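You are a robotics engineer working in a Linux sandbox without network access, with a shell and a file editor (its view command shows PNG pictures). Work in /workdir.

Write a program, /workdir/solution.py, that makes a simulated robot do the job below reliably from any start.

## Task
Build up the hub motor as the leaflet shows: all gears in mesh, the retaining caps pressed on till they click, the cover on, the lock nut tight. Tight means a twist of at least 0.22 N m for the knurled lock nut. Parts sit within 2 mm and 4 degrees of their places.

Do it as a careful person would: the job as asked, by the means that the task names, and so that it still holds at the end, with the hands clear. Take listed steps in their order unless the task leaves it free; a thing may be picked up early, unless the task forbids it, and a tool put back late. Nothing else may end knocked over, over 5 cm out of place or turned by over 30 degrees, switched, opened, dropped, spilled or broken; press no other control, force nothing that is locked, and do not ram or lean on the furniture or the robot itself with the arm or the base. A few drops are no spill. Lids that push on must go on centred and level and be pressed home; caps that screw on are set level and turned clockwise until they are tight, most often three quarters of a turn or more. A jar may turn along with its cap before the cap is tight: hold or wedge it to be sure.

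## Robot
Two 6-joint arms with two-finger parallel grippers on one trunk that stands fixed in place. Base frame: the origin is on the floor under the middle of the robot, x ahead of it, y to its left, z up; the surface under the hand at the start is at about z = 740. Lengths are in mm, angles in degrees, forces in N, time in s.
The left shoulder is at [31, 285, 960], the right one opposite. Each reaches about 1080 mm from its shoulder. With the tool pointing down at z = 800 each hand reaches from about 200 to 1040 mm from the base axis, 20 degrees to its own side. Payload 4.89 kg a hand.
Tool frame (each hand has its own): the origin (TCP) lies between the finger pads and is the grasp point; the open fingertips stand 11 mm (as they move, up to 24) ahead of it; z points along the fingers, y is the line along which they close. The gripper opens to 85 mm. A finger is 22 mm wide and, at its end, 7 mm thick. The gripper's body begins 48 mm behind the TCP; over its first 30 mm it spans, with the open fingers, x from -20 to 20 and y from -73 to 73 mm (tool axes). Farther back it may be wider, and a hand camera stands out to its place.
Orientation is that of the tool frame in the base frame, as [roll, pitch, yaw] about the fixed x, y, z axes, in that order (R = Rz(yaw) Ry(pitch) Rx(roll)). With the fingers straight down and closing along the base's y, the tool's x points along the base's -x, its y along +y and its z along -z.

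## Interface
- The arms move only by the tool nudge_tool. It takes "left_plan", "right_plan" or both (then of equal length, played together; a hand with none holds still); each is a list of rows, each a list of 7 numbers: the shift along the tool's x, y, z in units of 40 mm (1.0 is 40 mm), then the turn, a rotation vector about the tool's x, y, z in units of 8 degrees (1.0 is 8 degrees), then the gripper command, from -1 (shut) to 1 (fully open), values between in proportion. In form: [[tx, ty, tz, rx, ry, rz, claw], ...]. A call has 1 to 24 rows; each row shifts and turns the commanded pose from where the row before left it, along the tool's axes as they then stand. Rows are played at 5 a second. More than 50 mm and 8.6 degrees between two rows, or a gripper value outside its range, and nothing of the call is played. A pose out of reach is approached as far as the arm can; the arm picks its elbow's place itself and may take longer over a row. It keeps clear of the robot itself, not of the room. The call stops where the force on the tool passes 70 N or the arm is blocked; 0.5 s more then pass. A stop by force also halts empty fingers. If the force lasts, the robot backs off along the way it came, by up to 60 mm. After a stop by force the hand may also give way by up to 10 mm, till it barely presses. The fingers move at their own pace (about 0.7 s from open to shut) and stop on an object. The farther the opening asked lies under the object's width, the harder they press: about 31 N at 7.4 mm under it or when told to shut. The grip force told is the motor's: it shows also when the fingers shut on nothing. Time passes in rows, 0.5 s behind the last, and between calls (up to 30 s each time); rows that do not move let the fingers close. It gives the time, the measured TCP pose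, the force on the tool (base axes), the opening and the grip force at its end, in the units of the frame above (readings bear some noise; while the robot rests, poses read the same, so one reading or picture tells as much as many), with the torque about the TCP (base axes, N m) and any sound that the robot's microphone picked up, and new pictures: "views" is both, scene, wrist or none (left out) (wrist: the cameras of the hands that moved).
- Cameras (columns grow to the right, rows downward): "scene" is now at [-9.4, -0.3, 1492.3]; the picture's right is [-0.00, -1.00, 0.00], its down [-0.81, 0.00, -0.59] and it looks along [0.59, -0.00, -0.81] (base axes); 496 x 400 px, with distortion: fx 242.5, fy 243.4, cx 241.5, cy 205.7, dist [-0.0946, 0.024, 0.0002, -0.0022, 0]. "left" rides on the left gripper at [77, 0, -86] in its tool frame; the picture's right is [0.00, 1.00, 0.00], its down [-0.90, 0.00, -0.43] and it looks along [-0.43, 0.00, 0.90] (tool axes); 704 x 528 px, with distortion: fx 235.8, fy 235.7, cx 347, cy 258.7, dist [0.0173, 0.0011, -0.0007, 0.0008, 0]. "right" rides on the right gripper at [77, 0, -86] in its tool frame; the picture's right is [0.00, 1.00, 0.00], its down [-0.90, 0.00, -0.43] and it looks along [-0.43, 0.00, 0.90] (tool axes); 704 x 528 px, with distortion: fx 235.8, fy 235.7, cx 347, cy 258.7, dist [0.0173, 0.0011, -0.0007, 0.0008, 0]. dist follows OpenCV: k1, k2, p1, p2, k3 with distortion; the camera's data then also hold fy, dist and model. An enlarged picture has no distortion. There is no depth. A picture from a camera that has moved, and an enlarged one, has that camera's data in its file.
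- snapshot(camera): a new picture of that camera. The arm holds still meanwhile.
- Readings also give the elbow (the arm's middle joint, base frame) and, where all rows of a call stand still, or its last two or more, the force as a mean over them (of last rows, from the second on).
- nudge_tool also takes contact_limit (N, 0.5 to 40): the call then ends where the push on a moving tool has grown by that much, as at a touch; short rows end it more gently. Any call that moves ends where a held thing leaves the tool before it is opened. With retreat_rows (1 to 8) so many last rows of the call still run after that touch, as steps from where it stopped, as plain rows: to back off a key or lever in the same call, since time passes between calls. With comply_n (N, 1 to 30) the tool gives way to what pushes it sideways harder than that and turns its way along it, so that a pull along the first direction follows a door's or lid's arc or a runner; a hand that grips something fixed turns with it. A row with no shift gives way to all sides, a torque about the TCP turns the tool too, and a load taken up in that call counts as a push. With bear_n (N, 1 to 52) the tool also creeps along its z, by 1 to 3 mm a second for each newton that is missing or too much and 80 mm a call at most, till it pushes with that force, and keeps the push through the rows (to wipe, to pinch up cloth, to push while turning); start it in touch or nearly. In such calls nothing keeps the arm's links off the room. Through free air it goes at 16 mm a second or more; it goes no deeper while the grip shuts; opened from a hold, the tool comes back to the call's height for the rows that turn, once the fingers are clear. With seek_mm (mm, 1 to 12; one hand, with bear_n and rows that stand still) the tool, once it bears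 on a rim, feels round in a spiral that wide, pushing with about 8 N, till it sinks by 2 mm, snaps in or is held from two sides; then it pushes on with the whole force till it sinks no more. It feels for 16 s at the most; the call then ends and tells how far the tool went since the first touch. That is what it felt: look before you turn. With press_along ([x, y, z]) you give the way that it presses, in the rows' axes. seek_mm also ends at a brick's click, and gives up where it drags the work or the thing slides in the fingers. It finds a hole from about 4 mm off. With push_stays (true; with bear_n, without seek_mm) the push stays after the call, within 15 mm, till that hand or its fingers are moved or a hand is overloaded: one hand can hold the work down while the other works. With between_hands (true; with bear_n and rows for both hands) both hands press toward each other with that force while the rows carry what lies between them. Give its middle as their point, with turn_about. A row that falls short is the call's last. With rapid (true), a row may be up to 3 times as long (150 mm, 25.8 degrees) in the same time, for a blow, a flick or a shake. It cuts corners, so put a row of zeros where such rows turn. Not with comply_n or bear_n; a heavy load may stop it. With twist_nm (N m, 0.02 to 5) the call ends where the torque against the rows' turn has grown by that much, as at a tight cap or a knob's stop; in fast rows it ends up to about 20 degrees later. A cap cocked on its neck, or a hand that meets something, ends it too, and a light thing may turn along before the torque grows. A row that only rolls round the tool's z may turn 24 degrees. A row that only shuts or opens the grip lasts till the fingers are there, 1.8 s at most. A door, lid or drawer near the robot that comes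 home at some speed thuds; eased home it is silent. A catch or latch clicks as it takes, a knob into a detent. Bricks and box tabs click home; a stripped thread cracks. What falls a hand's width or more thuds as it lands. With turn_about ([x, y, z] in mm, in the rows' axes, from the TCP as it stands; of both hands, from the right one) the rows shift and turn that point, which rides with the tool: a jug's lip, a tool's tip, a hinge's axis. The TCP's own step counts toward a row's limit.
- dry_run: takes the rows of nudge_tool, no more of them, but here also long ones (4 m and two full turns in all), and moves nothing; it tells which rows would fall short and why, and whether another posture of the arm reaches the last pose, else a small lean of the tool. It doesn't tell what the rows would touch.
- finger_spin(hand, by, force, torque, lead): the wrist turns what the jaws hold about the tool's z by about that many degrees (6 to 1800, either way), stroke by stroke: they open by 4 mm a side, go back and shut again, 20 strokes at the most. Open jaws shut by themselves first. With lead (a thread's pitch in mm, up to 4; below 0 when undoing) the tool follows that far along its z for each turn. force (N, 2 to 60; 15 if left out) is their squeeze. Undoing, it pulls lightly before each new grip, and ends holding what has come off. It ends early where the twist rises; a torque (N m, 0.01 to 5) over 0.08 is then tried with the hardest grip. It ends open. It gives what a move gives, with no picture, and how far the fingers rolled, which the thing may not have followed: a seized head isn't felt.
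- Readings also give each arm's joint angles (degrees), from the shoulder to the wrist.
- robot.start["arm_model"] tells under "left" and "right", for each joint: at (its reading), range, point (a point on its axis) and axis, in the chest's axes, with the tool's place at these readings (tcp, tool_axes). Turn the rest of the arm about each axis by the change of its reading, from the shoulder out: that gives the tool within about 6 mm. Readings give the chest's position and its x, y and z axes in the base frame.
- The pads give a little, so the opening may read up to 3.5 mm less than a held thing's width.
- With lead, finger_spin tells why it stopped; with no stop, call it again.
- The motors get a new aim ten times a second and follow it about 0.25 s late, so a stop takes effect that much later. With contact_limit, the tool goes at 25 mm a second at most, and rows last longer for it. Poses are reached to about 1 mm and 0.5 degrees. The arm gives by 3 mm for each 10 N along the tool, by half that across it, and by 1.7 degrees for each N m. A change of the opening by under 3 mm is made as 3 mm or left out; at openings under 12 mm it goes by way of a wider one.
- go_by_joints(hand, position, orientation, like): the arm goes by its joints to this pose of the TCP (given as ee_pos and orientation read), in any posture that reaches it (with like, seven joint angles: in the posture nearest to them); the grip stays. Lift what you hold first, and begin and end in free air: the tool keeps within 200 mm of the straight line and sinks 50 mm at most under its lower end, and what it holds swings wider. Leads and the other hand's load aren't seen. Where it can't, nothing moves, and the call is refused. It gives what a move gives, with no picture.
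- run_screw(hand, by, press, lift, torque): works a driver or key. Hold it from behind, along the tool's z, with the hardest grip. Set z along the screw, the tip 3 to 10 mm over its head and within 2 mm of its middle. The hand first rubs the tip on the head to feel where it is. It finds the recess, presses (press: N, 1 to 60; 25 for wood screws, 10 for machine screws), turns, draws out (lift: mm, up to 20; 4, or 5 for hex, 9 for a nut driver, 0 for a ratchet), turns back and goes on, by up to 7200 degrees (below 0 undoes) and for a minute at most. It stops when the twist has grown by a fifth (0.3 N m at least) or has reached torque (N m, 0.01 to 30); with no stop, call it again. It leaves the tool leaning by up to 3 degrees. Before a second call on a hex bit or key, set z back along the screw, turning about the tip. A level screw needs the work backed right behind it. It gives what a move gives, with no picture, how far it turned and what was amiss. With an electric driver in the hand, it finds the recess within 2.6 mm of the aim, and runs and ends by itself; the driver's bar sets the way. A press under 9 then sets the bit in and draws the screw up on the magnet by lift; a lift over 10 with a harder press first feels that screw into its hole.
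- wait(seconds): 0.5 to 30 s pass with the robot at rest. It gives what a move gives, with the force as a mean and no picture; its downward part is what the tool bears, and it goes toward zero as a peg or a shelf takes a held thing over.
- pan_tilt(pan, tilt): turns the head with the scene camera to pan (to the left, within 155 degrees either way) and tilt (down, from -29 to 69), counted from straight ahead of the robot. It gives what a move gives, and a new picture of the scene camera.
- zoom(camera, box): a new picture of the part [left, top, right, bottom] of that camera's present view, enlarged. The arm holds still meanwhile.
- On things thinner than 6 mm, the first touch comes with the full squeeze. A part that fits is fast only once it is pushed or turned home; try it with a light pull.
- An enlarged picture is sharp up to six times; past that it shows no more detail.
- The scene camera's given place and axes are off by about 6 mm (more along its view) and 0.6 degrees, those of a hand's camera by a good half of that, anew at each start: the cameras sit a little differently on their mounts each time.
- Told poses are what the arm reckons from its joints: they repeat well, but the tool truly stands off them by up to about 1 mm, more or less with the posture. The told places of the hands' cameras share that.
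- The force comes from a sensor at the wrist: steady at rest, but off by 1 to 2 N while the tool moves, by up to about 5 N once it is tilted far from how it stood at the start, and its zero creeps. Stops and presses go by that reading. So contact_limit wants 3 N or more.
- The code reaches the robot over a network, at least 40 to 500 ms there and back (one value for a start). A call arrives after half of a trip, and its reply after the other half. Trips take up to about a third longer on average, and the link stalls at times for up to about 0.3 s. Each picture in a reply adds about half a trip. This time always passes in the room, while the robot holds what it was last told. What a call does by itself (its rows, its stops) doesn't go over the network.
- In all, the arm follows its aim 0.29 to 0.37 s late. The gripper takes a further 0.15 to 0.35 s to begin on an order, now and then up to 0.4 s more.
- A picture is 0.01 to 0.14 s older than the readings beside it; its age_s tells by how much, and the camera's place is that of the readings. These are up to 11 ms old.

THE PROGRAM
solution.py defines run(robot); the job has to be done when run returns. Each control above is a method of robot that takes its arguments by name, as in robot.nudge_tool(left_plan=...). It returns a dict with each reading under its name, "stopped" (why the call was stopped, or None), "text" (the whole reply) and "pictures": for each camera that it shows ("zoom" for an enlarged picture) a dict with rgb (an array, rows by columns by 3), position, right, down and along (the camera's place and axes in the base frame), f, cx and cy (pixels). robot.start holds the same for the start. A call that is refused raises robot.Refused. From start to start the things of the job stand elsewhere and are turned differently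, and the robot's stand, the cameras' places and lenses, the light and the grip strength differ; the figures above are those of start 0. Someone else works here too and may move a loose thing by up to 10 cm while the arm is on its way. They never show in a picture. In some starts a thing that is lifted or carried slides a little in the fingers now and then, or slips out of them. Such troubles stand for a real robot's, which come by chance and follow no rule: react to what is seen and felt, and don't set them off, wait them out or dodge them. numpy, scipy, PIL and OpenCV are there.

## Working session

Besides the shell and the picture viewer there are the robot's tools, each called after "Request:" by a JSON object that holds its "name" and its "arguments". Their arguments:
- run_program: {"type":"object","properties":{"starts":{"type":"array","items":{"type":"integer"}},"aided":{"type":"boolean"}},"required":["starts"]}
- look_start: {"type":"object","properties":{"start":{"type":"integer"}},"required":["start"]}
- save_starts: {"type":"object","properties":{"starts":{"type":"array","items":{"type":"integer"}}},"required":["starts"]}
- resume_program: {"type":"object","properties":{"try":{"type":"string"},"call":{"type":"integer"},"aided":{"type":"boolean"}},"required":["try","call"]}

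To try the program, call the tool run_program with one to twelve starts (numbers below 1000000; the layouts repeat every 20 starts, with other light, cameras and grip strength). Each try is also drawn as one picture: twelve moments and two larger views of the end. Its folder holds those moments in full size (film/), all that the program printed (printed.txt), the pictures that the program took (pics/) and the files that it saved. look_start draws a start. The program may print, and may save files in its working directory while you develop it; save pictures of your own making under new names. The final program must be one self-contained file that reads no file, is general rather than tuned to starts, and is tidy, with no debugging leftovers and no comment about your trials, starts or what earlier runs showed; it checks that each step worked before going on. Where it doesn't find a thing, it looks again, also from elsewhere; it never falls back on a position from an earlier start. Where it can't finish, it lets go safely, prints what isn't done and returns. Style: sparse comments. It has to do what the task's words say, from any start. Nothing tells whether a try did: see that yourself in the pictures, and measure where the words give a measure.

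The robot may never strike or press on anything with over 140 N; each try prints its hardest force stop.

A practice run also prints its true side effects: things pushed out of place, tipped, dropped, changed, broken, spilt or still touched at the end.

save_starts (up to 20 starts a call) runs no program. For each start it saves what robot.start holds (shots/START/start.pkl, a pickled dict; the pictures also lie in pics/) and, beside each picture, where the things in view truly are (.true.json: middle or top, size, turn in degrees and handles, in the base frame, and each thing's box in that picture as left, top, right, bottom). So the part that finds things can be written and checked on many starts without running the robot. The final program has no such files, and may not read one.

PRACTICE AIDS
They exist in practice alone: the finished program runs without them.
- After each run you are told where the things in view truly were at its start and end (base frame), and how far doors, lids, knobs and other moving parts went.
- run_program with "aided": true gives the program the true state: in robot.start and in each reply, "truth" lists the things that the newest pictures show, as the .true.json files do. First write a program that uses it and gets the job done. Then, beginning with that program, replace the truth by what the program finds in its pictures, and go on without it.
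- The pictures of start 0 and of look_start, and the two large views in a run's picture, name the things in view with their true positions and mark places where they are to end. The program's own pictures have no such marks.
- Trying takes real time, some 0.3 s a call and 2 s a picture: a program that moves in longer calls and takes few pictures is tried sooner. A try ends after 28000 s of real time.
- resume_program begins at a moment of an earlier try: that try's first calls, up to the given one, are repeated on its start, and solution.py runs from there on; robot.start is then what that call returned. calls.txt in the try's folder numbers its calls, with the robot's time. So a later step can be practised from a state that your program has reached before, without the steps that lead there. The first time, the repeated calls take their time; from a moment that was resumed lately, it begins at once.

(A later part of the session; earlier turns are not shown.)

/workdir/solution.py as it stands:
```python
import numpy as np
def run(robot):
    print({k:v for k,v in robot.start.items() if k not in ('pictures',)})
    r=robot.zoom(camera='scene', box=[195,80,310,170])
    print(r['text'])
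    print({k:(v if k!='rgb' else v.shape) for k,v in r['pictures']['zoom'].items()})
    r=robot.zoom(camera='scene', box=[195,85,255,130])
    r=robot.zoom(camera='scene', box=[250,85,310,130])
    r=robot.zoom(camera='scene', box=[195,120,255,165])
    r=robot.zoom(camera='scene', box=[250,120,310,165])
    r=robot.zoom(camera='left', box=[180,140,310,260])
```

View /workdir/runs/002_start0/film.png

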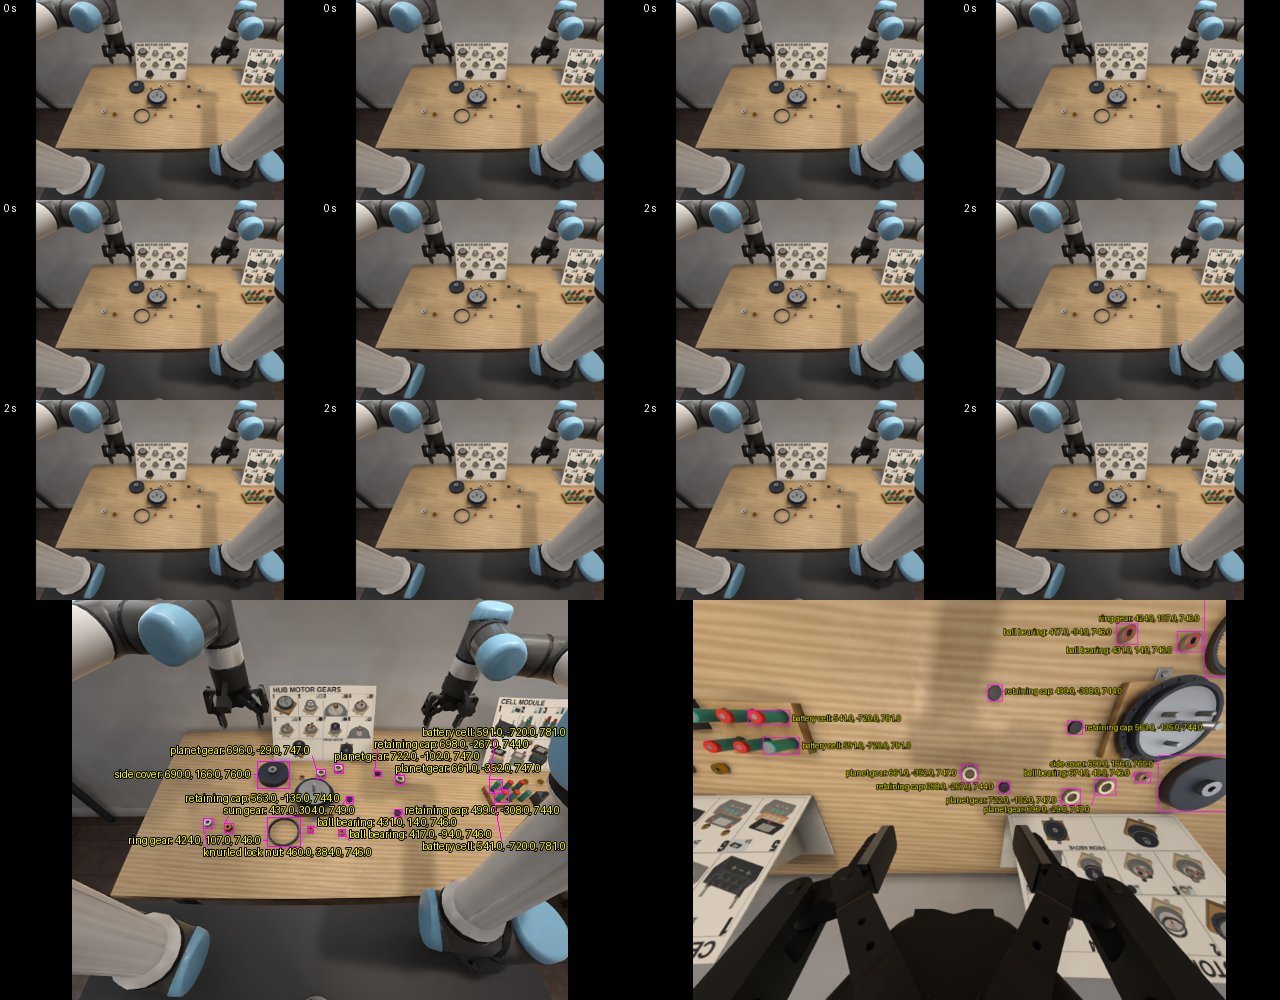

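View /workdir/runs/002_start0/pics/001_zoom.png

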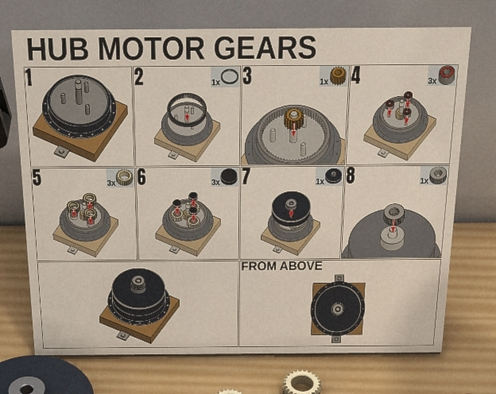

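View /workdir/runs/002_start0/pics/002_zoom.png

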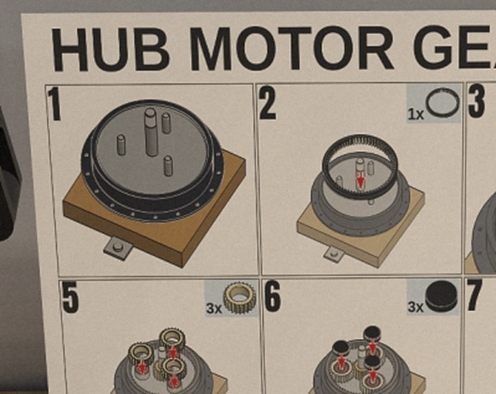

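View /workdir/runs/002_start0/pics/006_zoom.png

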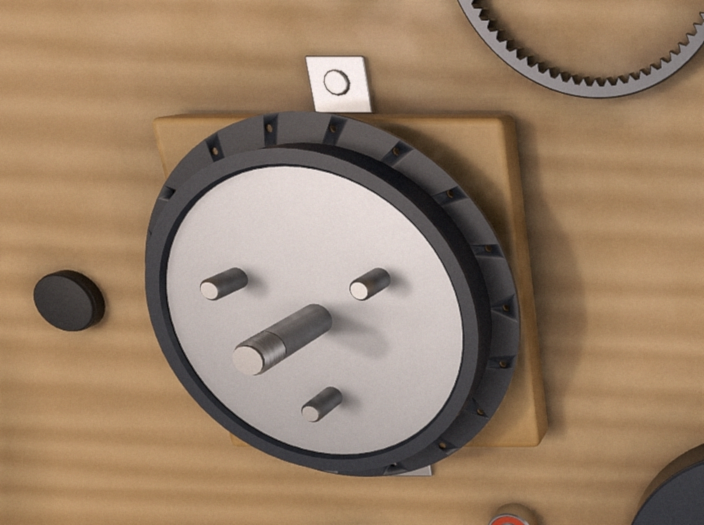

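```bash
cd /workdir; mkdir -p tmp; cat > tmp/mont.py <<'EOF'
import pickle,numpy as np,cv2,json
ims=[]
for s in range(20):
    d=pickle.load(open(f'shots/{s}/start.pkl','rb'))
    im=d['pictures']['scene']['rgb'][40:320].copy()
    cv2.putText(im,str(s),(5,20),0,0.7,(255,255,0),2)
    ims.append(im)
    print(s,d['left_ee_pos'],d['left_orientation'],d['right_ee_pos'],d['right_orientation'],d['chest position'],d['chest axes'][0],d['head pan, tilt'], d['pictures']['left']['f'],d['pictures']['right']['f'],d['pictures']['scene']['f'])
for k in range(2):
    rows=[np.hstack(ims[k*10+i*3:k*10+i*3+3]) for i in range(3)]
    rows.append(np.hstack([ims[k*10+9],ims[0]*0,ims[0]*0]))
    cv2.imwrite(f'tmp/m{k}.png',np.vstack(rows)[:,:,::-1])
for s in range(20):
    t=json.load(open(f'shots/{s}/pics/000_scene.true.json'))['things']
    print(s,[(x['name'][:6],[int(v) for v in x['centre']],[int(v) for v in x['size']]) for x in t])
EOF
python3 tmp/mont.py
```

```text
0 [529.6, 183.3, 1112.5] [180.0, 0.0, 180.0] [611.3, -385.0, 1054.0] [-179.9, 0.0, -179.9] [-0.2, -0.1, 960.0] [1.0, 0.0004, 0.0] [-0.2, 53.9] 235.8 235.8 242.5
1 [540.5, 147.8, 1047.7] [-180.0, 0.0, -180.0] [525.6, -319.8, 1083.4] [-180.0, 0.0, -180.0] [-0.1, 0.1, 960.0] [1.0, 0.0, 0.0] [-7.8, 51.8] 235.8 235.8 262.7
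2 [648.5, 255.7, 1087.7] [-180.0, 0.0, -180.0] [523.8, -199.6, 1039.6] [-179.9, -0.1, -180.0] [-0.1, 0.1, 960.0] [1.0, 0.0, 0.0] [1.8, 52.6] 235.8 235.8 222.5
3 [532.8, 174.0, 1036.3] [-179.9, 0.0, 180.0] [628.8, -298.9, 1033.8] [-180.0, 0.1, 179.9] [0.0, 0.2, 959.9] [1.0, 0.0, 0.0] [-8.1, 56.0] 235.8 235.8 294.3
4 [575.9, 271.4, 1122.0] [180.0, 0.0, -180.0] [522.7, -204.2, 1105.3] [180.0, 0.0, 179.9] [-0.0, -0.1, 959.9] [1.0, 0.0, 0.0] [-8.7, 54.4] 235.8 235.8 257.7
5 [536.6, 161.9, 1085.8] [180.0, 0.0, -179.9] [486.8, -362.4, 1073.2] [180.0, 0.0, -179.9] [-0.0, -0.2, 960.1] [1.0, 0.0004, 0.0] [-17.5, 48.6] 235.8 235.8 240.0
6 [616.2, 226.4, 1062.6] [179.9, -0.1, -180.0] [508.9, -234.5, 1127.4] [-179.9, 0.0, -180.0] [0.0, 0.1, 960.1] [1.0, 0.0, 0.0] [2.5, 56.7] 235.8 235.8 251.5
7 [589.9, 206.5, 1083.7] [180.0, 0.0, 180.0] [519.5, -210.7, 1033.1] [180.0, 0.0, -180.0] [0.1, -0.0, 960.3] [1.0, 0.0, 0.0] [-5.8, 53.9] 235.8 235.8 232.7
8 [513.3, 225.2, 1108.0] [180.0, 0.0, -180.0] [570.6, -214.1, 1116.1] [-180.0, -0.1, -180.0] [0.1, 0.0, 959.9] [1.0, 0.0, 0.0] [2.5, 52.1] 235.8 235.8 295.3
9 [632.1, 478.4, 1038.9] [180.0, 0.0, 180.0] [538.1, -158.4, 1135.7] [-180.0, 0.0, -180.0] [0.0, 0.0, 960.0] [1.0, 0.0, 0.0] [9.1, 52.7] 235.8 235.8 222.2
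10 [528.1, 187.6, 1113.9] [180.0, 0.0, 180.0] [518.1, -212.3, 1136.2] [180.0, 0.0, -179.9] [-0.2, 0.2, 960.0] [1.0, 0.0, 0.0] [10.4, 57.0] 235.8 235.8 260.6
11 [586.4, 229.6, 1079.2] [180.0, 0.1, 180.0] [526.0, -193.1, 1050.2] [-180.0, 0.0, -180.0] [0.1, 0.1, 959.9] [1.0, 0.0, 0.0] [0.1, 52.6] 235.8 235.8 216.9
12 [634.7, 314.1, 1108.8] [180.0, 0.0, -179.9] [629.7, -298.4, 1062.9] [180.0, 0.0, -179.9] [-0.0, -0.1, 960.0] [1.0, 0.0004, 0.0] [8.9, 54.6] 235.8 235.8 295.9
13 [532.4, 173.8, 1103.9] [-179.9, 0.0, -179.9] [641.5, -286.1, 1037.9] [180.0, 0.0, 180.0] [0.0, -0.0, 960.1] [1.0, 0.0, 0.0] [-4.2, 48.2] 235.8 235.8 268.9
14 [560.2, 222.4, 1037.9] [180.0, 0.0, -180.0] [643.1, -281.9, 1113.6] [179.9, 0.0, 179.9] [-0.1, 0.0, 960.0] [1.0, 0.0, 0.0] [1.9, 55.1] 235.8 235.8 276.4
15 [664.7, 288.9, 1094.3] [180.0, 0.0, 180.0] [512.1, -228.9, 1081.4] [-180.0, 0.0, 179.9] [-0.1, -0.1, 960.1] [1.0, 0.0, 0.0] [1.8, 48.8] 235.8 235.8 213.7
16 [553.0, 88.3, 1066.7] [-179.8, -0.1, -179.9] [521.9, -354.0, 1081.1] [-180.0, 0.0, -180.0] [0.1, 0.0, 959.9] [1.0, 0.0, 0.0] [-8.2, 54.5] 235.8 235.8 243.5
17 [602.9, 276.4, 1055.5] [180.0, 0.0, -179.9] [560.7, -311.5, 1112.2] [-180.0, 0.1, 180.0] [0.0, 0.1, 960.0] [1.0, 0.0004, 0.0] [16.0, 47.0] 235.8 235.8 231.6
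18 [565.2, 330.4, 1128.7] [179.9, -0.2, 180.0] [530.5, -180.0, 1087.4] [-180.0, 0.0, -179.9] [0.1, -0.0, 960.1] [1.0, 0.0, 0.0] [10.6, 53.8] 235.8 235.8 274.0
19 [689.5, 382.5, 1055.6] [180.0, 0.0, -180.0] [506.6, -239.5, 1053.2] [-180.0, 0.0, -180.0] [0.0, 0.2, 960.2] [1.0, 0.0, 0.0] [7.6, 46.1] 235.8 235.8 289.8
0 [('ring g', [424, 107, 746], [112, 112, 12]), ('sun ge', [437, 304, 749], [30, 29, 18]), ('ball b', [674, 49, 746], [22, 22, 13]), ('planet', [661, -352, 747], [39, 39, 14]), ('ball b', [431, 14, 746], [22, 22, 13]), ('planet', [722, -102, 747], [39, 39, 14]), ('ball b', [417, -94, 746], [22, 22, 13]), ('planet', [696, -29, 747], [39, 39, 14]), ('side c', [690, 166, 760], [126, 126, 41]), ('retain', [499, -308, 744], [26, 26, 9]), ('retain', [563, -135, 744], [26, 26, 9]), ('retain', [698, -267, 744], [26, 26, 9]), ('knurle', [460, 384, 746], [30, 30, 12]), ('batter', [591, -720, 781], [21, 21, 70]), ('batter', [541, -720, 781], [21, 21, 70])]
1 [('ring g', [479, 21, 746], [112, 112, 12]), ('sun ge', [601, 221, 749], [30, 29, 18]), ('ball b', [723, -218, 746], [22, 22, 13]), ('planet', [799, 5, 747], [39, 39, 14]), ('ball b', [717, -290, 746], [22, 22, 13]), ('planet', [786, -232, 747], [39, 39, 14]), ('ball b', [768, -386, 746], [22, 22, 13]), ('planet', [542, -203, 747], [39, 39, 14]), ('side c', [767, 163, 760], [126, 126, 41]), ('retain', [481, -274, 744], [26, 26, 9]), ('retain', [497, -383, 744], [26, 26, 9]), ('retain', [782, -66, 744], [26, 26, 9]), ('knurle', [666, 307, 746], [30, 30, 12])]
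2 [('ring g', [454, 121, 746], [112, 112, 12]), ('sun ge', [709, 40, 749], [30, 29, 18]), ('ball b', [502, -344, 746], [22, 22, 13]), ('planet', [373, -151, 747], [39, 39, 14]), ('ball b', [681, -39, 746], [22, 22, 13]), ('planet', [473, -277, 747], [39, 39, 14]), ('ball b', [496, -141, 746], [22, 22, 13]), ('planet', [590, -158, 747], [39, 39, 14]), ('side c', [746, 298, 760], [126, 126, 41]), ('retain', [653, -237, 744], [26, 26, 9]), ('retain', [650, -136, 744], [26, 26, 9]), ('retain', [697, -298, 744], [26, 26, 9]), ('knurle', [358, 244, 746], [30, 30, 12]), ('leafle', [880, -59, 873], [420, 193, 265])]
3 [('ring g', [549, 60, 746], [112, 112, 12]), ('sun ge', [654, 198, 749], [30, 29, 18]), ('ball b', [366, -86, 746], [22, 22, 13]), ('planet', [428, -31, 747], [39, 39, 14]), ('ball b', [515, -468, 746], [22, 22, 13]), ('planet', [680, -438, 747], [39, 39, 14]), ('ball b', [680, -131, 746], [22, 22, 13]), ('planet', [648, -231, 747], [39, 39, 14]), ('side c', [375, 143, 760], [126, 126, 41]), ('retain', [682, 22, 744], [26, 26, 9]), ('retain', [393, -301, 744], [26, 26, 9]), ('retain', [455, -223, 744], [26, 26, 9]), ('knurle', [676, 96, 746], [30, 30, 12]), ('leafle', [878, -150, 873], [420, 193, 265])]
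4 [('ring g', [428, 6, 746], [112, 112, 12]), ('sun ge', [360, 171, 749], [30, 29, 18]), ('ball b', [736, -160, 746], [22, 22, 13]), ('planet', [719, -4, 747], [39, 39, 14]), ('ball b', [638, -373, 746], [22, 22, 13]), ('planet', [681, -222, 747], [39, 39, 14]), ('ball b', [687, -133, 746], [22, 22, 13]), ('planet', [770, -305, 747], [39, 39, 14]), ('side c', [717, 112, 760], [126, 126, 41]), ('retain', [692, -304, 744], [26, 26, 9]), ('retain', [491, -423, 744], [26, 26, 9]), ('retain', [587, -241, 744], [26, 26, 9]), ('knurle', [582, 289, 746], [30, 30, 12])]
5 [('ring g', [517, 60, 746], [112, 112, 12]), ('sun ge', [617, 190, 749], [30, 29, 18]), ('ball b', [758, -189, 746], [22, 22, 13]), ('planet', [680, -301, 747], [39, 39, 14]), ('ball b', [587, -234, 746], [22, 22, 13]), ('planet', [800, -18, 747], [39, 39, 14]), ('ball b', [656, -157, 746], [22, 22, 13]), ('planet', [756, -387, 747], [39, 39, 14]), ('side c', [761, 179, 760], [126, 126, 41]), ('retain', [784, -332, 744], [26, 26, 9]), ('retain', [498, -343, 744], [26, 26, 9]), ('retain', [555, -305, 744], [26, 26, 9]), ('knurle', [551, 217, 746], [30, 30, 12])]
6 [('ring g', [308, 177, 746], [112, 112, 12]), ('sun ge', [452, 300, 749], [30, 29, 18]), ('ball b', [506, -88, 746], [22, 22, 13]), ('planet', [385, -204, 747], [39, 39, 14]), ('ball b', [613, -266, 746], [22, 22, 13]), ('planet', [709, -156, 747], [39, 39, 14]), ('ball b', [619, -174, 746], [22, 22, 13]), ('planet', [594, -72, 747], [39, 39, 14]), ('side c', [751, 407, 760], [126, 126, 41]), ('retain', [701, -58, 744], [26, 26, 9]), ('retain', [696, 9, 744], [26, 26, 9]), ('retain', [685, 168, 744], [26, 26, 9]), ('knurle', [591, -12, 746], [30, 30, 12]), ('leafle', [870, 60, 873], [420, 193, 265])]
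7 [('ring g', [403, 177, 746], [112, 112, 12]), ('sun ge', [646, 109, 749], [30, 29, 18]), ('ball b', [452, 62, 746], [22, 22, 13]), ('planet', [647, -197, 747], [39, 39, 14]), ('ball b', [700, -292, 746], [22, 22, 13]), ('planet', [755, -229, 747], [39, 39, 14]), ('ball b', [721, -101, 746], [22, 22, 13]), ('planet', [451, -204, 747], [39, 39, 14]), ('side c', [746, 231, 760], [126, 126, 41]), ('retain', [446, -132, 744], [26, 26, 9]), ('retain', [779, -334, 744], [26, 26, 9]), ('retain', [503, -407, 744], [26, 26, 9]), ('knurle', [702, 60, 746], [30, 30, 12])]
8 [('ring g', [440, 208, 746], [112, 112, 12]), ('sun ge', [496, 375, 749], [30, 29, 18]), ('ball b', [588, -247, 746], [22, 22, 13]), ('planet', [643, -158, 747], [39, 39, 14]), ('ball b', [790, -285, 746], [22, 22, 13]), ('planet', [717, -68, 747], [39, 39, 14]), ('ball b', [629, -98, 746], [22, 22, 13]), ('planet', [692, 81, 747], [39, 39, 14]), ('side c', [667, 243, 760], [126, 126, 41]), ('retain', [495, -111, 744], [26, 26, 9]), ('retain', [540, -162, 744], [26, 26, 9]), ('retain', [570, -101, 744], [26, 26, 9]), ('knurle', [650, 375, 746], [30, 30, 12])]
9 [('ring g', [486, 271, 746], [112, 112, 12]), ('sun ge', [622, 228, 749], [30, 29, 18]), ('ball b', [376, -17, 746], [22, 22, 13]), ('planet', [684, -207, 747], [39, 39, 14]), ('ball b', [622, -208, 746], [22, 22, 13]), ('planet', [389, 79, 747], [39, 39, 14]), ('ball b', [442, 143, 746], [22, 22, 13]), ('planet', [705, 24, 747], [39, 39, 14]), ('side c', [640, 454, 760], [126, 126, 41]), ('retain', [716, 82, 744], [26, 26, 9]), ('retain', [464, -304, 744], [26, 26, 9]), ('retain', [710, -149, 744], [26, 26, 9]), ('knurle', [661, 287, 746], [30, 30, 12])]
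10 [('ring g', [385, 73, 746], [112, 112, 12]), ('sun ge', [663, 131, 749], [30, 29, 18]), ('ball b', [386, -75, 746], [22, 22, 13]), ('planet', [409, -255, 747], [39, 39, 14]), ('ball b', [665, -243, 746], [22, 22, 13]), ('planet', [649, -172, 747], [39, 39, 14]), ('ball b', [479, -170, 746], [22, 22, 13]), ('planet', [694, 42, 747], [39, 39, 14]), ('side c', [644, 258, 760], [126, 126, 41]), ('retain', [338, -99, 744], [26, 26, 9]), ('retain', [598, -233, 744], [26, 26, 9]), ('retain', [704, -316, 744], [26, 26, 9]), ('knurle', [792, 345, 746], [30, 30, 12])]
11 [('ring g', [578, 112, 746], [112, 112, 12]), ('sun ge', [701, 317, 749], [30, 29, 18]), ('ball b', [751, -337, 746], [22, 22, 13]), ('planet', [494, -204, 747], [39, 39, 14]), ('ball b', [752, -260, 746], [22, 22, 13]), ('planet', [611, -151, 747], [39, 39, 14]), ('ball b', [590, -215, 746], [22, 22, 13]), ('planet', [766, -32, 747], [39, 39, 14]), ('side c', [764, 155, 760], [126, 126, 41]), ('retain', [485, 6, 744], [26, 26, 9]), ('retain', [751, -165, 744], [26, 26, 9]), ('retain', [367, -277, 744], [26, 26, 9]), ('knurle', [534, 282, 746], [30, 30, 12])]
12 [('ring g', [591, 220, 746], [112, 112, 12]), ('sun ge', [449, 165, 749], [30, 29, 18]), ('ball b', [592, -227, 746], [22, 22, 13]), ('planet', [690, -44, 747], [39, 39, 14]), ('ball b', [727, -162, 746], [22, 22, 13]), ('planet', [485, -36, 747], [39, 39, 14]), ('ball b', [591, -143, 746], [22, 22, 13]), ('planet', [584, -83, 747], [39, 39, 14]), ('side c', [743, 236, 760], [126, 126, 41]), ('retain', [783, -251, 744], [26, 26, 9]), ('retain', [655, -203, 744], [26, 26, 9]), ('retain', [651, -264, 744], [26, 26, 9]), ('knurle', [749, 56, 746], [30, 30, 12])]
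13 [('ring g', [608, 195, 746], [112, 112, 12]), ('sun ge', [524, -11, 749], [30, 29, 18]), ('ball b', [562, -254, 746], [22, 22, 13]), ('planet', [575, -180, 747], [39, 39, 14]), ('ball b', [722, -406, 746], [22, 22, 13]), ('planet', [642, -226, 747], [39, 39, 14]), ('ball b', [713, -204, 746], [22, 22, 13]), ('planet', [721, -345, 747], [39, 39, 14]), ('side c', [774, 229, 760], [126, 126, 41]), ('retain', [667, 83, 744], [26, 26, 9]), ('retain', [777, -35, 744], [26, 26, 9]), ('retain', [783, -409, 744], [26, 26, 9]), ('knurle', [748, 80, 746], [30, 30, 12]), ('leafle', [931, -98, 873], [420, 193, 265])]
14 [('ring g', [378, 120, 746], [112, 112, 12]), ('sun ge', [541, 343, 749], [30, 29, 18]), ('ball b', [538, -336, 746], [22, 22, 13]), ('planet', [686, -37, 747], [39, 39, 14]), ('ball b', [643, -334, 746], [22, 22, 13]), ('planet', [656, -175, 747], [39, 39, 14]), ('ball b', [724, -222, 746], [22, 22, 13]), ('planet', [462, -139, 747], [39, 39, 14]), ('side c', [657, 184, 760], [126, 126, 41]), ('retain', [607, -280, 744], [26, 26, 9]), ('retain', [351, -92, 744], [26, 26, 9]), ('retain', [528, -184, 744], [26, 26, 9]), ('knurle', [647, 365, 746], [30, 30, 12]), ('leafle', [870, -40, 873], [420, 193, 265])]
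15 [('ring g', [605, 427, 746], [112, 112, 12]), ('sun ge', [502, 306, 749], [30, 29, 18]), ('ball b', [655, -248, 746], [22, 22, 13]), ('planet', [809, -27, 747], [39, 39, 14]), ('ball b', [811, -115, 746], [22, 22, 13]), ('planet', [695, -105, 747], [39, 39, 14]), ('ball b', [854, -255, 746], [22, 22, 13]), ('planet', [607, -311, 747], [39, 39, 14]), ('side c', [750, 274, 760], [126, 126, 41]), ('retain', [757, -114, 744], [26, 26, 9]), ('retain', [500, -182, 744], [26, 26, 9]), ('retain', [777, 117, 744], [26, 26, 9]), ('knurle', [648, 163, 746], [30, 30, 12]), ('leafle', [969, 89, 873], [420, 193, 265])]
16 [('ring g', [423, 61, 746], [112, 112, 12]), ('sun ge', [386, 190, 749], [30, 29, 18]), ('ball b', [377, -323, 746], [22, 22, 13]), ('planet', [495, -374, 747], [39, 39, 14]), ('ball b', [405, -257, 746], [22, 22, 13]), ('planet', [398, -66, 747], [39, 39, 14]), ('ball b', [616, -300, 746], [22, 22, 13]), ('planet', [722, -59, 747], [39, 39, 14]), ('side c', [693, 54, 760], [126, 126, 41]), ('retain', [393, -162, 744], [26, 26, 9]), ('retain', [695, -326, 744], [26, 26, 9]), ('retain', [522, -179, 744], [26, 26, 9]), ('knurle', [651, 216, 746], [30, 30, 12]), ('leafle', [869, -81, 873], [420, 193, 265])]
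17 [('ring g', [499, 127, 746], [112, 112, 12]), ('sun ge', [541, 390, 749], [30, 29, 18]), ('ball b', [785, -305, 746], [22, 22, 13]), ('planet', [679, -283, 747], [39, 39, 14]), ('ball b', [418, -69, 746], [22, 22, 13]), ('planet', [595, -257, 747], [39, 39, 14]), ('ball b', [673, -149, 746], [22, 22, 13]), ('planet', [586, -140, 747], [39, 39, 14]), ('side c', [689, 175, 760], [126, 126, 41]), ('retain', [489, -103, 744], [26, 26, 9]), ('retain', [723, 33, 744], [26, 26, 9]), ('retain', [356, -116, 744], [26, 26, 9]), ('knurle', [602, 340, 746], [30, 30, 12])]
18 [('ring g', [529, 431, 746], [112, 112, 12]), ('sun ge', [701, 73, 749], [30, 29, 18]), ('ball b', [606, -177, 746], [22, 22, 13]), ('planet', [690, -35, 747], [39, 39, 14]), ('ball b', [739, -205, 746], [22, 22, 13]), ('planet', [383, 23, 747], [39, 39, 14]), ('ball b', [585, -311, 746], [22, 22, 13]), ('planet', [613, -115, 747], [39, 39, 14]), ('side c', [653, 219, 760], [126, 126, 41]), ('retain', [513, 166, 744], [26, 26, 9]), ('retain', [494, -122, 744], [26, 26, 9]), ('retain', [499, -195, 744], [26, 26, 9]), ('knurle', [533, 215, 746], [30, 30, 12])]
19 [('ring g', [432, 185, 746], [112, 112, 12]), ('sun ge', [565, 338, 749], [30, 29, 18]), ('ball b', [556, -189, 746], [22, 22, 13]), ('planet', [779, 25, 747], [39, 39, 14]), ('ball b', [633, -60, 746], [22, 22, 13]), ('planet', [589, 147, 747], [39, 39, 14]), ('ball b', [659, -167, 746], [22, 22, 13]), ('planet', [716, -40, 747], [39, 39, 14]), ('side c', [730, 218, 760], [126, 126, 41]), ('retain', [735, -269, 744], [26, 26, 9]), ('retain', [685, -283, 744], [26, 26, 9]), ('retain', [786, -117, 744], [26, 26, 9]), ('knurle', [601, 216, 746], [30, 30, 12])]
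```

View /workdir/tmp/m0.png

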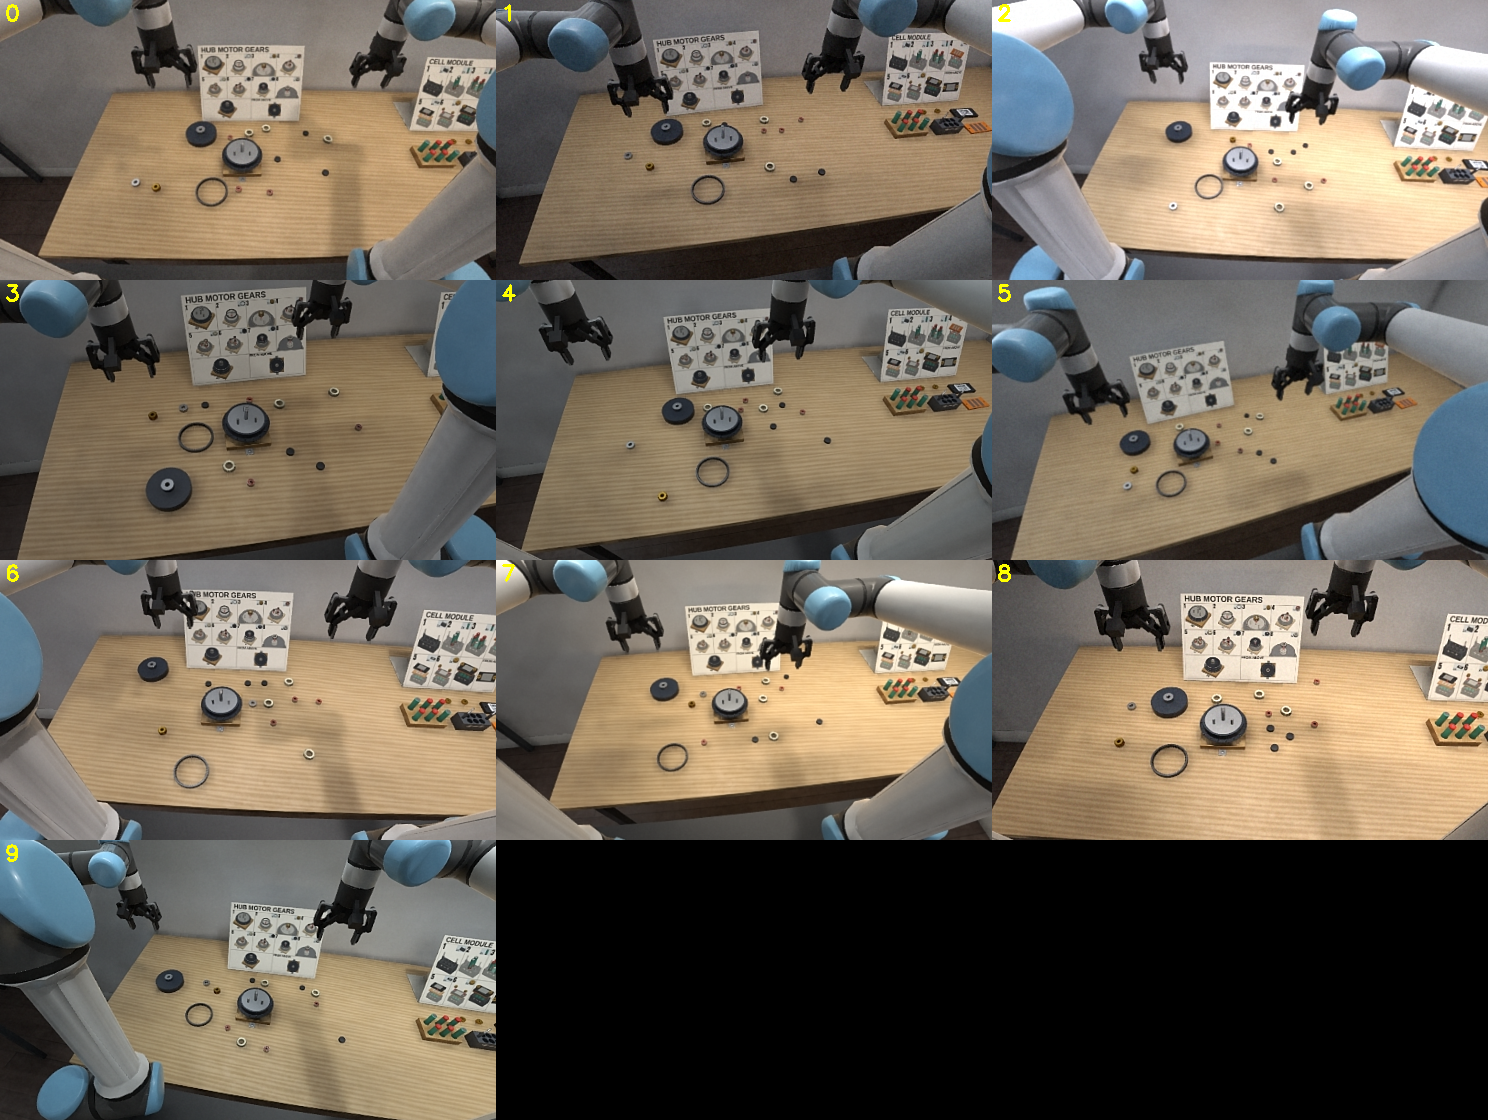

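View /workdir/tmp/m1.png

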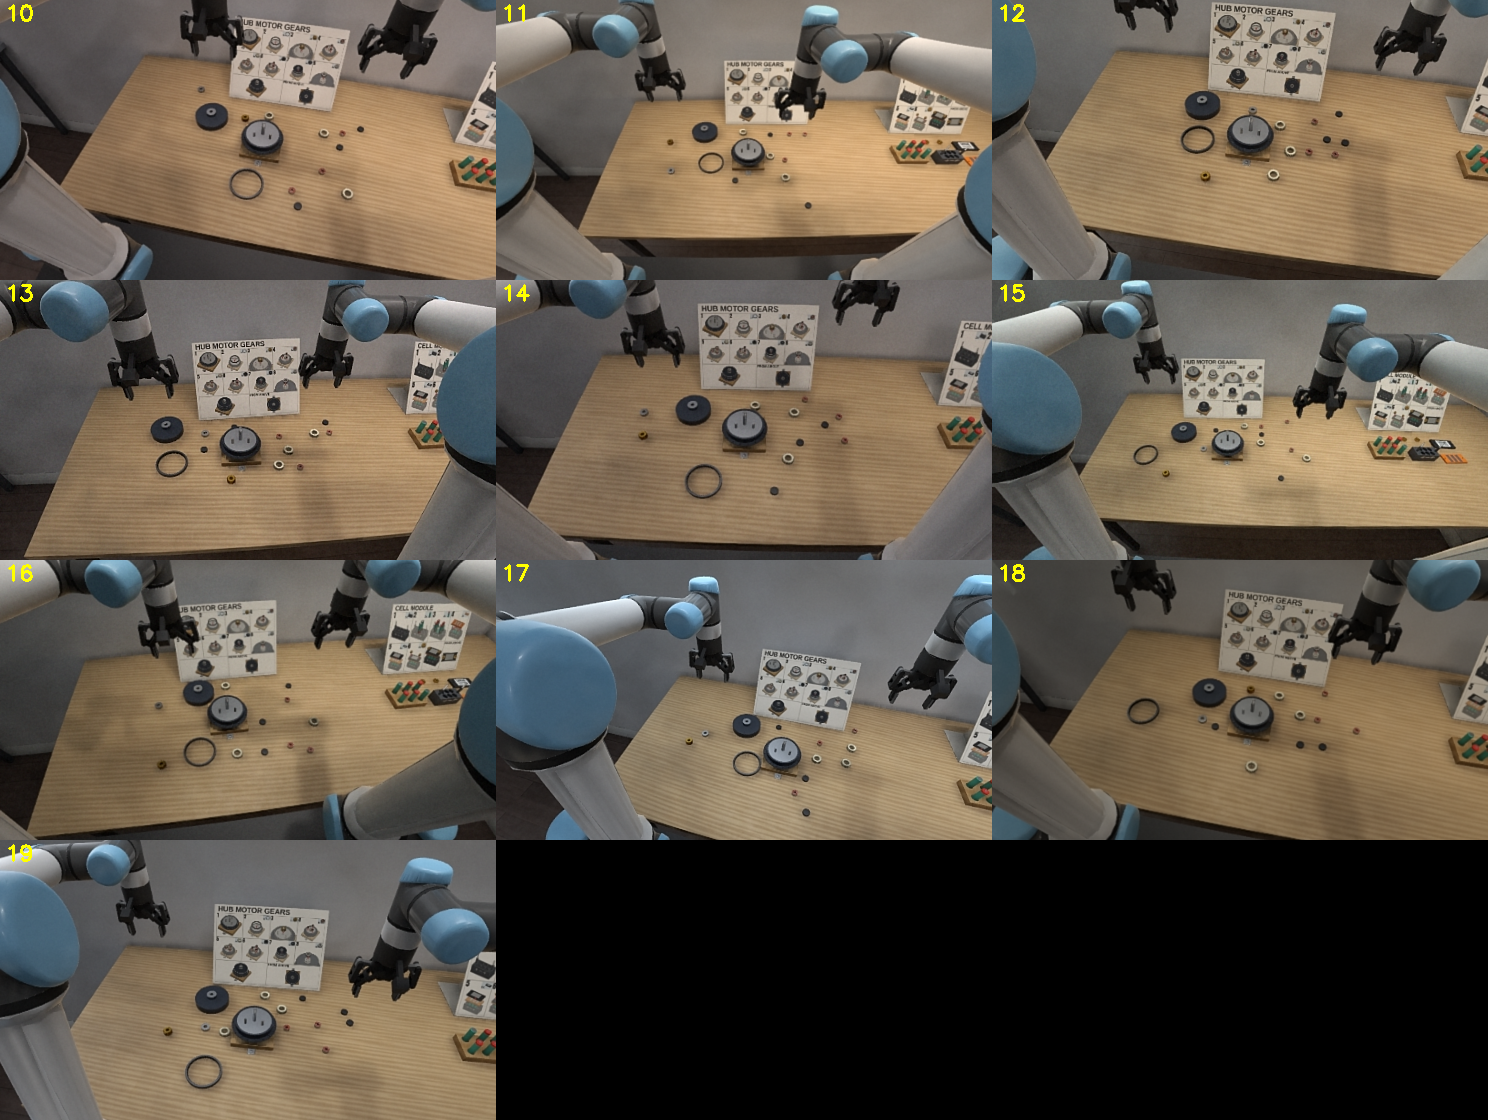

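```bash
cd /workdir; mkdir -p dev; cat > dev/base0.py <<'EOF'
import numpy as np, cv2, pickle
from scipy.spatial.transform import Rotation as Rot

def down(yaw=0.0, pitch=0.0):
    return Rot.from_euler('z', yaw, degrees=True).as_matrix() @ Rot.from_euler('y', pitch, degrees=True).as_matrix() @ np.diag([-1.,1,-1])

class Arm:
    def __init__(s, robot, side):
        s.robot, s.side = robot, side
        s.claw = 1.0
        s.take(robot.start)
    def take(s, r):
        s.r = r
        s.p = np.array(r[s.side+'_ee_pos'], float)
        s.R = Rot.from_euler('xyz', r[s.side+'_orientation'], degrees=True).as_matrix()
        s.f = np.array(r[s.side+'_ft_force'])
        s.opening = r[s.side+'_opening']
        return r
    def rows(s, p, R=None, step=45., turn=8., n=1):
        R = s.R if R is None else R
        p = np.array(p, float)
        rv = Rot.from_matrix(s.R.T @ R).as_rotvec(degrees=True)
        n = int(max(n, np.ceil(np.linalg.norm(p - s.p)/step), np.ceil(np.linalg.norm(rv)/turn)))
        d = (p - s.p)/n
        out = []; Rc = s.R
        for i in range(n):
            out.append(list(Rc.T @ d/40) + list(rv/n/8) + [s.claw])
            Rc = Rc @ Rot.from_rotvec(rv/n, degrees=True).as_matrix()
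        return [[float(v) for v in r] for r in out]
    def play(s, rows, **kw):
        for i in range(0, len(rows), 24):
            r = s.take(s.robot.nudge_tool(**{s.side+'_plan': rows[i:i+24]}, **kw))
            if r['stopped']: print('stopped', r['stopped']); break
        return r
    def go(s, p, R=None, step=45., n=1, **kw):
        return s.play(s.rows(p, R, step, n=n), **kw)
    def grip(s, mm, n=2):
        s.claw = float(np.clip(mm/42.5-1, -1, 1))
        return s.play([[0,0,0,0,0,0,s.claw]]*n)
    def cam(s):
        c = s.p + s.R @ np.array([77,0,-86.])
        A = s.R @ np.array([[0,1,0],[-.9026,0,-.4306],[-.4306,0,.9026]]).T
        return c, A
    def zoom_at(s, P, half):
        c, A = s.cam()
        q = A.T @ (np.array(P,float)-c)
        u, v = 347+235.8*q[0]/q[2], 258.7+235.8*q[1]/q[2]
        h = max(44, half*235.8/q[2]); w = h*4/3
        u = np.clip(u, w, 704-w); v = np.clip(v, h, 528-h)
        r = s.robot.zoom(camera=s.side, box=[int(u-w), int(v-h), int(u+w), int(v+h)])
        return r['pictures']['zoom']
    def aim(s, P, dist, R):
        A = R @ np.array([[0,1,0],[-.9026,0,-.4306],[-.4306,0,.9026]]).T
        c = np.array(P,float) - A[:,2]*dist
        return c - R @ np.array([77,0,-86.])
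EOF
cat > dev/t1.py <<'EOF'
def run(robot):
    L = Arm(robot,'left'); Rr = Arm(robot,'right')
    T = {}
    for t in robot.start['truth']: T.setdefault(t['name'], []).append(np.array(t['centre']))
    hub = np.array([560, 0, 790.])
    def look(P, dist, R, half, tag):
        p = L.aim(P, dist, R)
        L.go([L.p[0],L.p[1],max(L.p[2],900)])
        L.go([p[0],p[1],max(p[2],900)], R)
        r = L.go(p, R)
        print(tag, 'asked', p.round(1), 'got', L.p, r['left_orientation'])
        L.zoom_at(P, half)
    look(hub, 230, down(), 85, 'hub')
    print(L.r['text'])
    robot.snapshot(camera='left')
    look(hub, 230, down(0,-25), 85, 'hub tilt')
    look(hub, 230, down(0,25), 85, 'hub top')
    look(T['ring gear'][0], 180, down(), 65, 'ring')
    look(T['sun gear'][0], 160, down(), 25, 'sun')
    look(T['knurled lock nut'][0], 160, down(), 25, 'nut')
    look(T['side cover'][0], 200, down(), 70, 'cover')
    look(T['ball bearing'][1], 160, down(), 25, 'bearing')
    look(T['retaining cap'][1], 160, down(), 25, 'cap')
    look(T['planet gear'][2], 190, down(), 25, 'planet')
    L.go([L.p[0],L.p[1],1000])
    L.go([550,300,1100])
    for box in ([200,100,232,125],[225,100,257,125],[250,100,282,125],[275,100,307,125],[200,120,232,145],[225,120,257,145],[250,120,282,145],[275,120,307,145]):
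        pass
    L.go([560,0,1000],down(0,-40))
    robot.snapshot(camera='left')
    for y in (150,50,-50,-150):
        L.zoom_at([830,y-10,900],75)
EOF
cat dev/base0.py dev/t1.py > solution.py
```

```text
(no output)
```

Request:
{"name": "run_program", "arguments": {"starts": [0], "aided": true}}

```text
start 0: the program ran to its end; ended at 58 s after 49 calls; force stops 0; side effects: none; picture: runs/003_start0/film.png
truly, at the start (base frame, mm): ring gear middle [424.0, 107.0, 746.0], turned -1.0 degrees; sun gear middle [437.0, 304.0, 749.0], turned 56.0 degrees; ball bearing middle [674.0, 49.0, 746.0], turned 106.0 degrees; planet gear middle [661.0, -352.0, 747.0], turned -86.0 degrees; ball bearing middle [431.0, 14.0, 746.0], turned -29.0 degrees; planet gear middle [722.0, -102.0, 747.0], turned -79.0 degrees; ball bearing middle [417.0, -94.0, 746.0], turned 53.0 degrees; planet gear middle [696.0, -29.0, 747.0], turned 156.0 degrees; side cover middle [690.0, 166.0, 760.0], turned -89.0 degrees; retaining cap middle [499.0, -308.0, 744.0], turned 130.0 degrees; retaining cap middle [563.0, -135.0, 744.0], turned -41.0 degrees; retaining cap middle [698.0, -267.0, 744.0], turned -16.0 degrees; knurled lock nut middle [460.0, 384.0, 746.0], turned 40.0 degrees; battery cell middle [591.0, -720.0, 781.0], turned -90.0 degrees; battery cell middle [541.0, -720.0, 781.0], turned -90.0 degrees
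truly, at the end (base frame, mm): ring gear middle [424.0, 107.0, 746.0], turned -1.0 degrees; sun gear middle [437.0, 304.0, 749.0], turned 56.0 degrees; ball bearing middle [674.0, 49.0, 746.0], turned 106.0 degrees; planet gear middle [661.0, -352.0, 747.0], turned -86.0 degrees; ball bearing middle [431.0, 14.0, 746.0], turned -29.0 degrees; planet gear middle [722.0, -102.0, 747.0], turned -79.0 degrees; ball bearing middle [417.0, -94.0, 746.0], turned 53.0 degrees; planet gear middle [696.0, -29.0, 747.0], turned 156.0 degrees; side cover middle [690.0, 166.0, 760.0], turned -89.0 degrees; retaining cap middle [499.0, -308.0, 744.0], turned 130.0 degrees; retaining cap middle [563.0, -135.0, 744.0], turned -41.0 degrees; retaining cap middle [698.0, -267.0, 744.0], turned -16.0 degrees; knurled lock nut middle [460.0, 384.0, 746.0], turned 40.0 degrees; leaflet middle [870.0, -40.0, 873.0], turned -90.0 degrees; battery cell middle [591.0, -720.0, 781.0], turned -90.0 degrees; battery cell middle [541.0, -720.0, 781.0], turned -90.0 degrees
hub asked [538.    0.  911.6] got [5.379e+02 5.000e-01 9.114e+02] [-180.0, 0.0, 180.0]
time_s: 4.9
left_ee_pos: [537.9, 0.5, 911.4]
left_orientation: [-180.0, 0.0, 180.0]
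left_ft_force: [-0.1, -0.2, 0.3]
left_wrist_torque: [0.02, -0.01, 0.01]
left_opening: 85.3
left_grasp_force: 0.1
left_joint angles: [29.1, 25.0, 0.0, 94.2, 119.2, 90.0, 29.1]
left_elbow: [213.9, 325.9, 1344.9]
right_ee_pos: [611.1, -385.2, 1053.9]
right_orientation: [-179.9, 0.0, -179.9]
right_ft_force: [-0.4, 0.1, 0.0]
right_wrist_torque: [-0.02, -0.05, -0.01]
right_opening: 85.3
right_grasp_force: 0.0
right_joint angles: [-10.4, 7.2, 0.0, 95.4, 102.7, 90.1, -10.4]
right_elbow: [113.1, -422.9, 1382.0]
left joints allow a turn about the tool's z of: [200.0, -140.0]
chest position: [-0.2, -0.1, 960.0]
chest axes: [[1.0, 0.0, 0.0], [0.0, 1.0, 0.0], [0.0, 0.0, 1.0]]
head pan, tilt: [-0.2, 53.9]
hub tilt asked [488.6   0.  890.9] got [ 4.881e+02 -1.000e-01  8.908e+02] [179.7, 24.8, 179.8]
hub top asked [591.4   0.  909.5] got [591.    0.  909.9] [-179.8, -25.1, 179.9]
ring asked [423.5 107.  822.5] got [422.7 106.4 822.8] [179.7, 0.0, -179.9]
sun asked [445.1 304.  807.4] got [445.4 304.  807.2] [179.9, -0.1, 179.7]
nut asked [468.1 384.  804.4] got [467.6 384.4 804.3] [179.5, -0.3, -179.9]
cover asked [680.9 166.  854.5] got [680.7 166.3 854.6] [-179.8, -0.1, -179.9]
bearing asked [439.1  14.  804.4] got [439.9  13.8 805. ] [-180.0, 0.1, 179.6]
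cap asked [ 571.1 -135.   802.4] got [ 570.7 -134.9  801.6] [-179.8, 0.0, -179.9]
planet asked [691.2 -29.  832.5] got [691.6 -29.4 832.7] [179.8, 0.1, -179.9]
```

```bash
cd /workdir; ls runs/003_start0/pics | grep png; cat > tmp/grid.py <<'EOF'
import sys,cv2,numpy as np
out=sys.argv[1]; cols=int(sys.argv[2]); sc=float(sys.argv[3]); fs=sys.argv[4:]
ims=[]
for f in fs:
    im=cv2.imread(f); im=cv2.resize(im,(int(704*sc),int(528*sc)),interpolation=cv2.INTER_AREA)
    cv2.putText(im,f.split('/')[-1][:-4],(4,14),0,0.45,(0,255,255),1)
    ims.append(im)
while len(ims)%cols: ims.append(ims[0]*0)
cv2.imwrite(out,np.vstack([np.hstack(ims[i:i+cols]) for i in range(0,len(ims),cols)]))
EOF
cd runs/003_start0/pics; F=($(ls *.png | grep -v '^000')); python3 /workdir/tmp/grid.py /workdir/tmp/a.png 2 1 ${F[@]:0:4}; python3 /workdir/tmp/grid.py /workdir/tmp/b.png 2 1 ${F[@]:4:4};  python3 /workdir/tmp/grid.py /workdir/tmp/c.png 2 1 ${F[@]:8:4};  python3 /workdir/tmp/grid.py /workdir/tmp/d.png 2 1 ${F[@]:12:4}
```

```text
000_left.png
000_right.png
000_scene.png
004_zoom.png
006_left.png
010_zoom.png
015_zoom.png
020_zoom.png
025_zoom.png
029_zoom.png
034_zoom.png
039_zoom.png
044_zoom.png
049_zoom.png
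054_left.png
055_zoom.png
056_zoom.png
057_zoom.png
058_zoom.png
```

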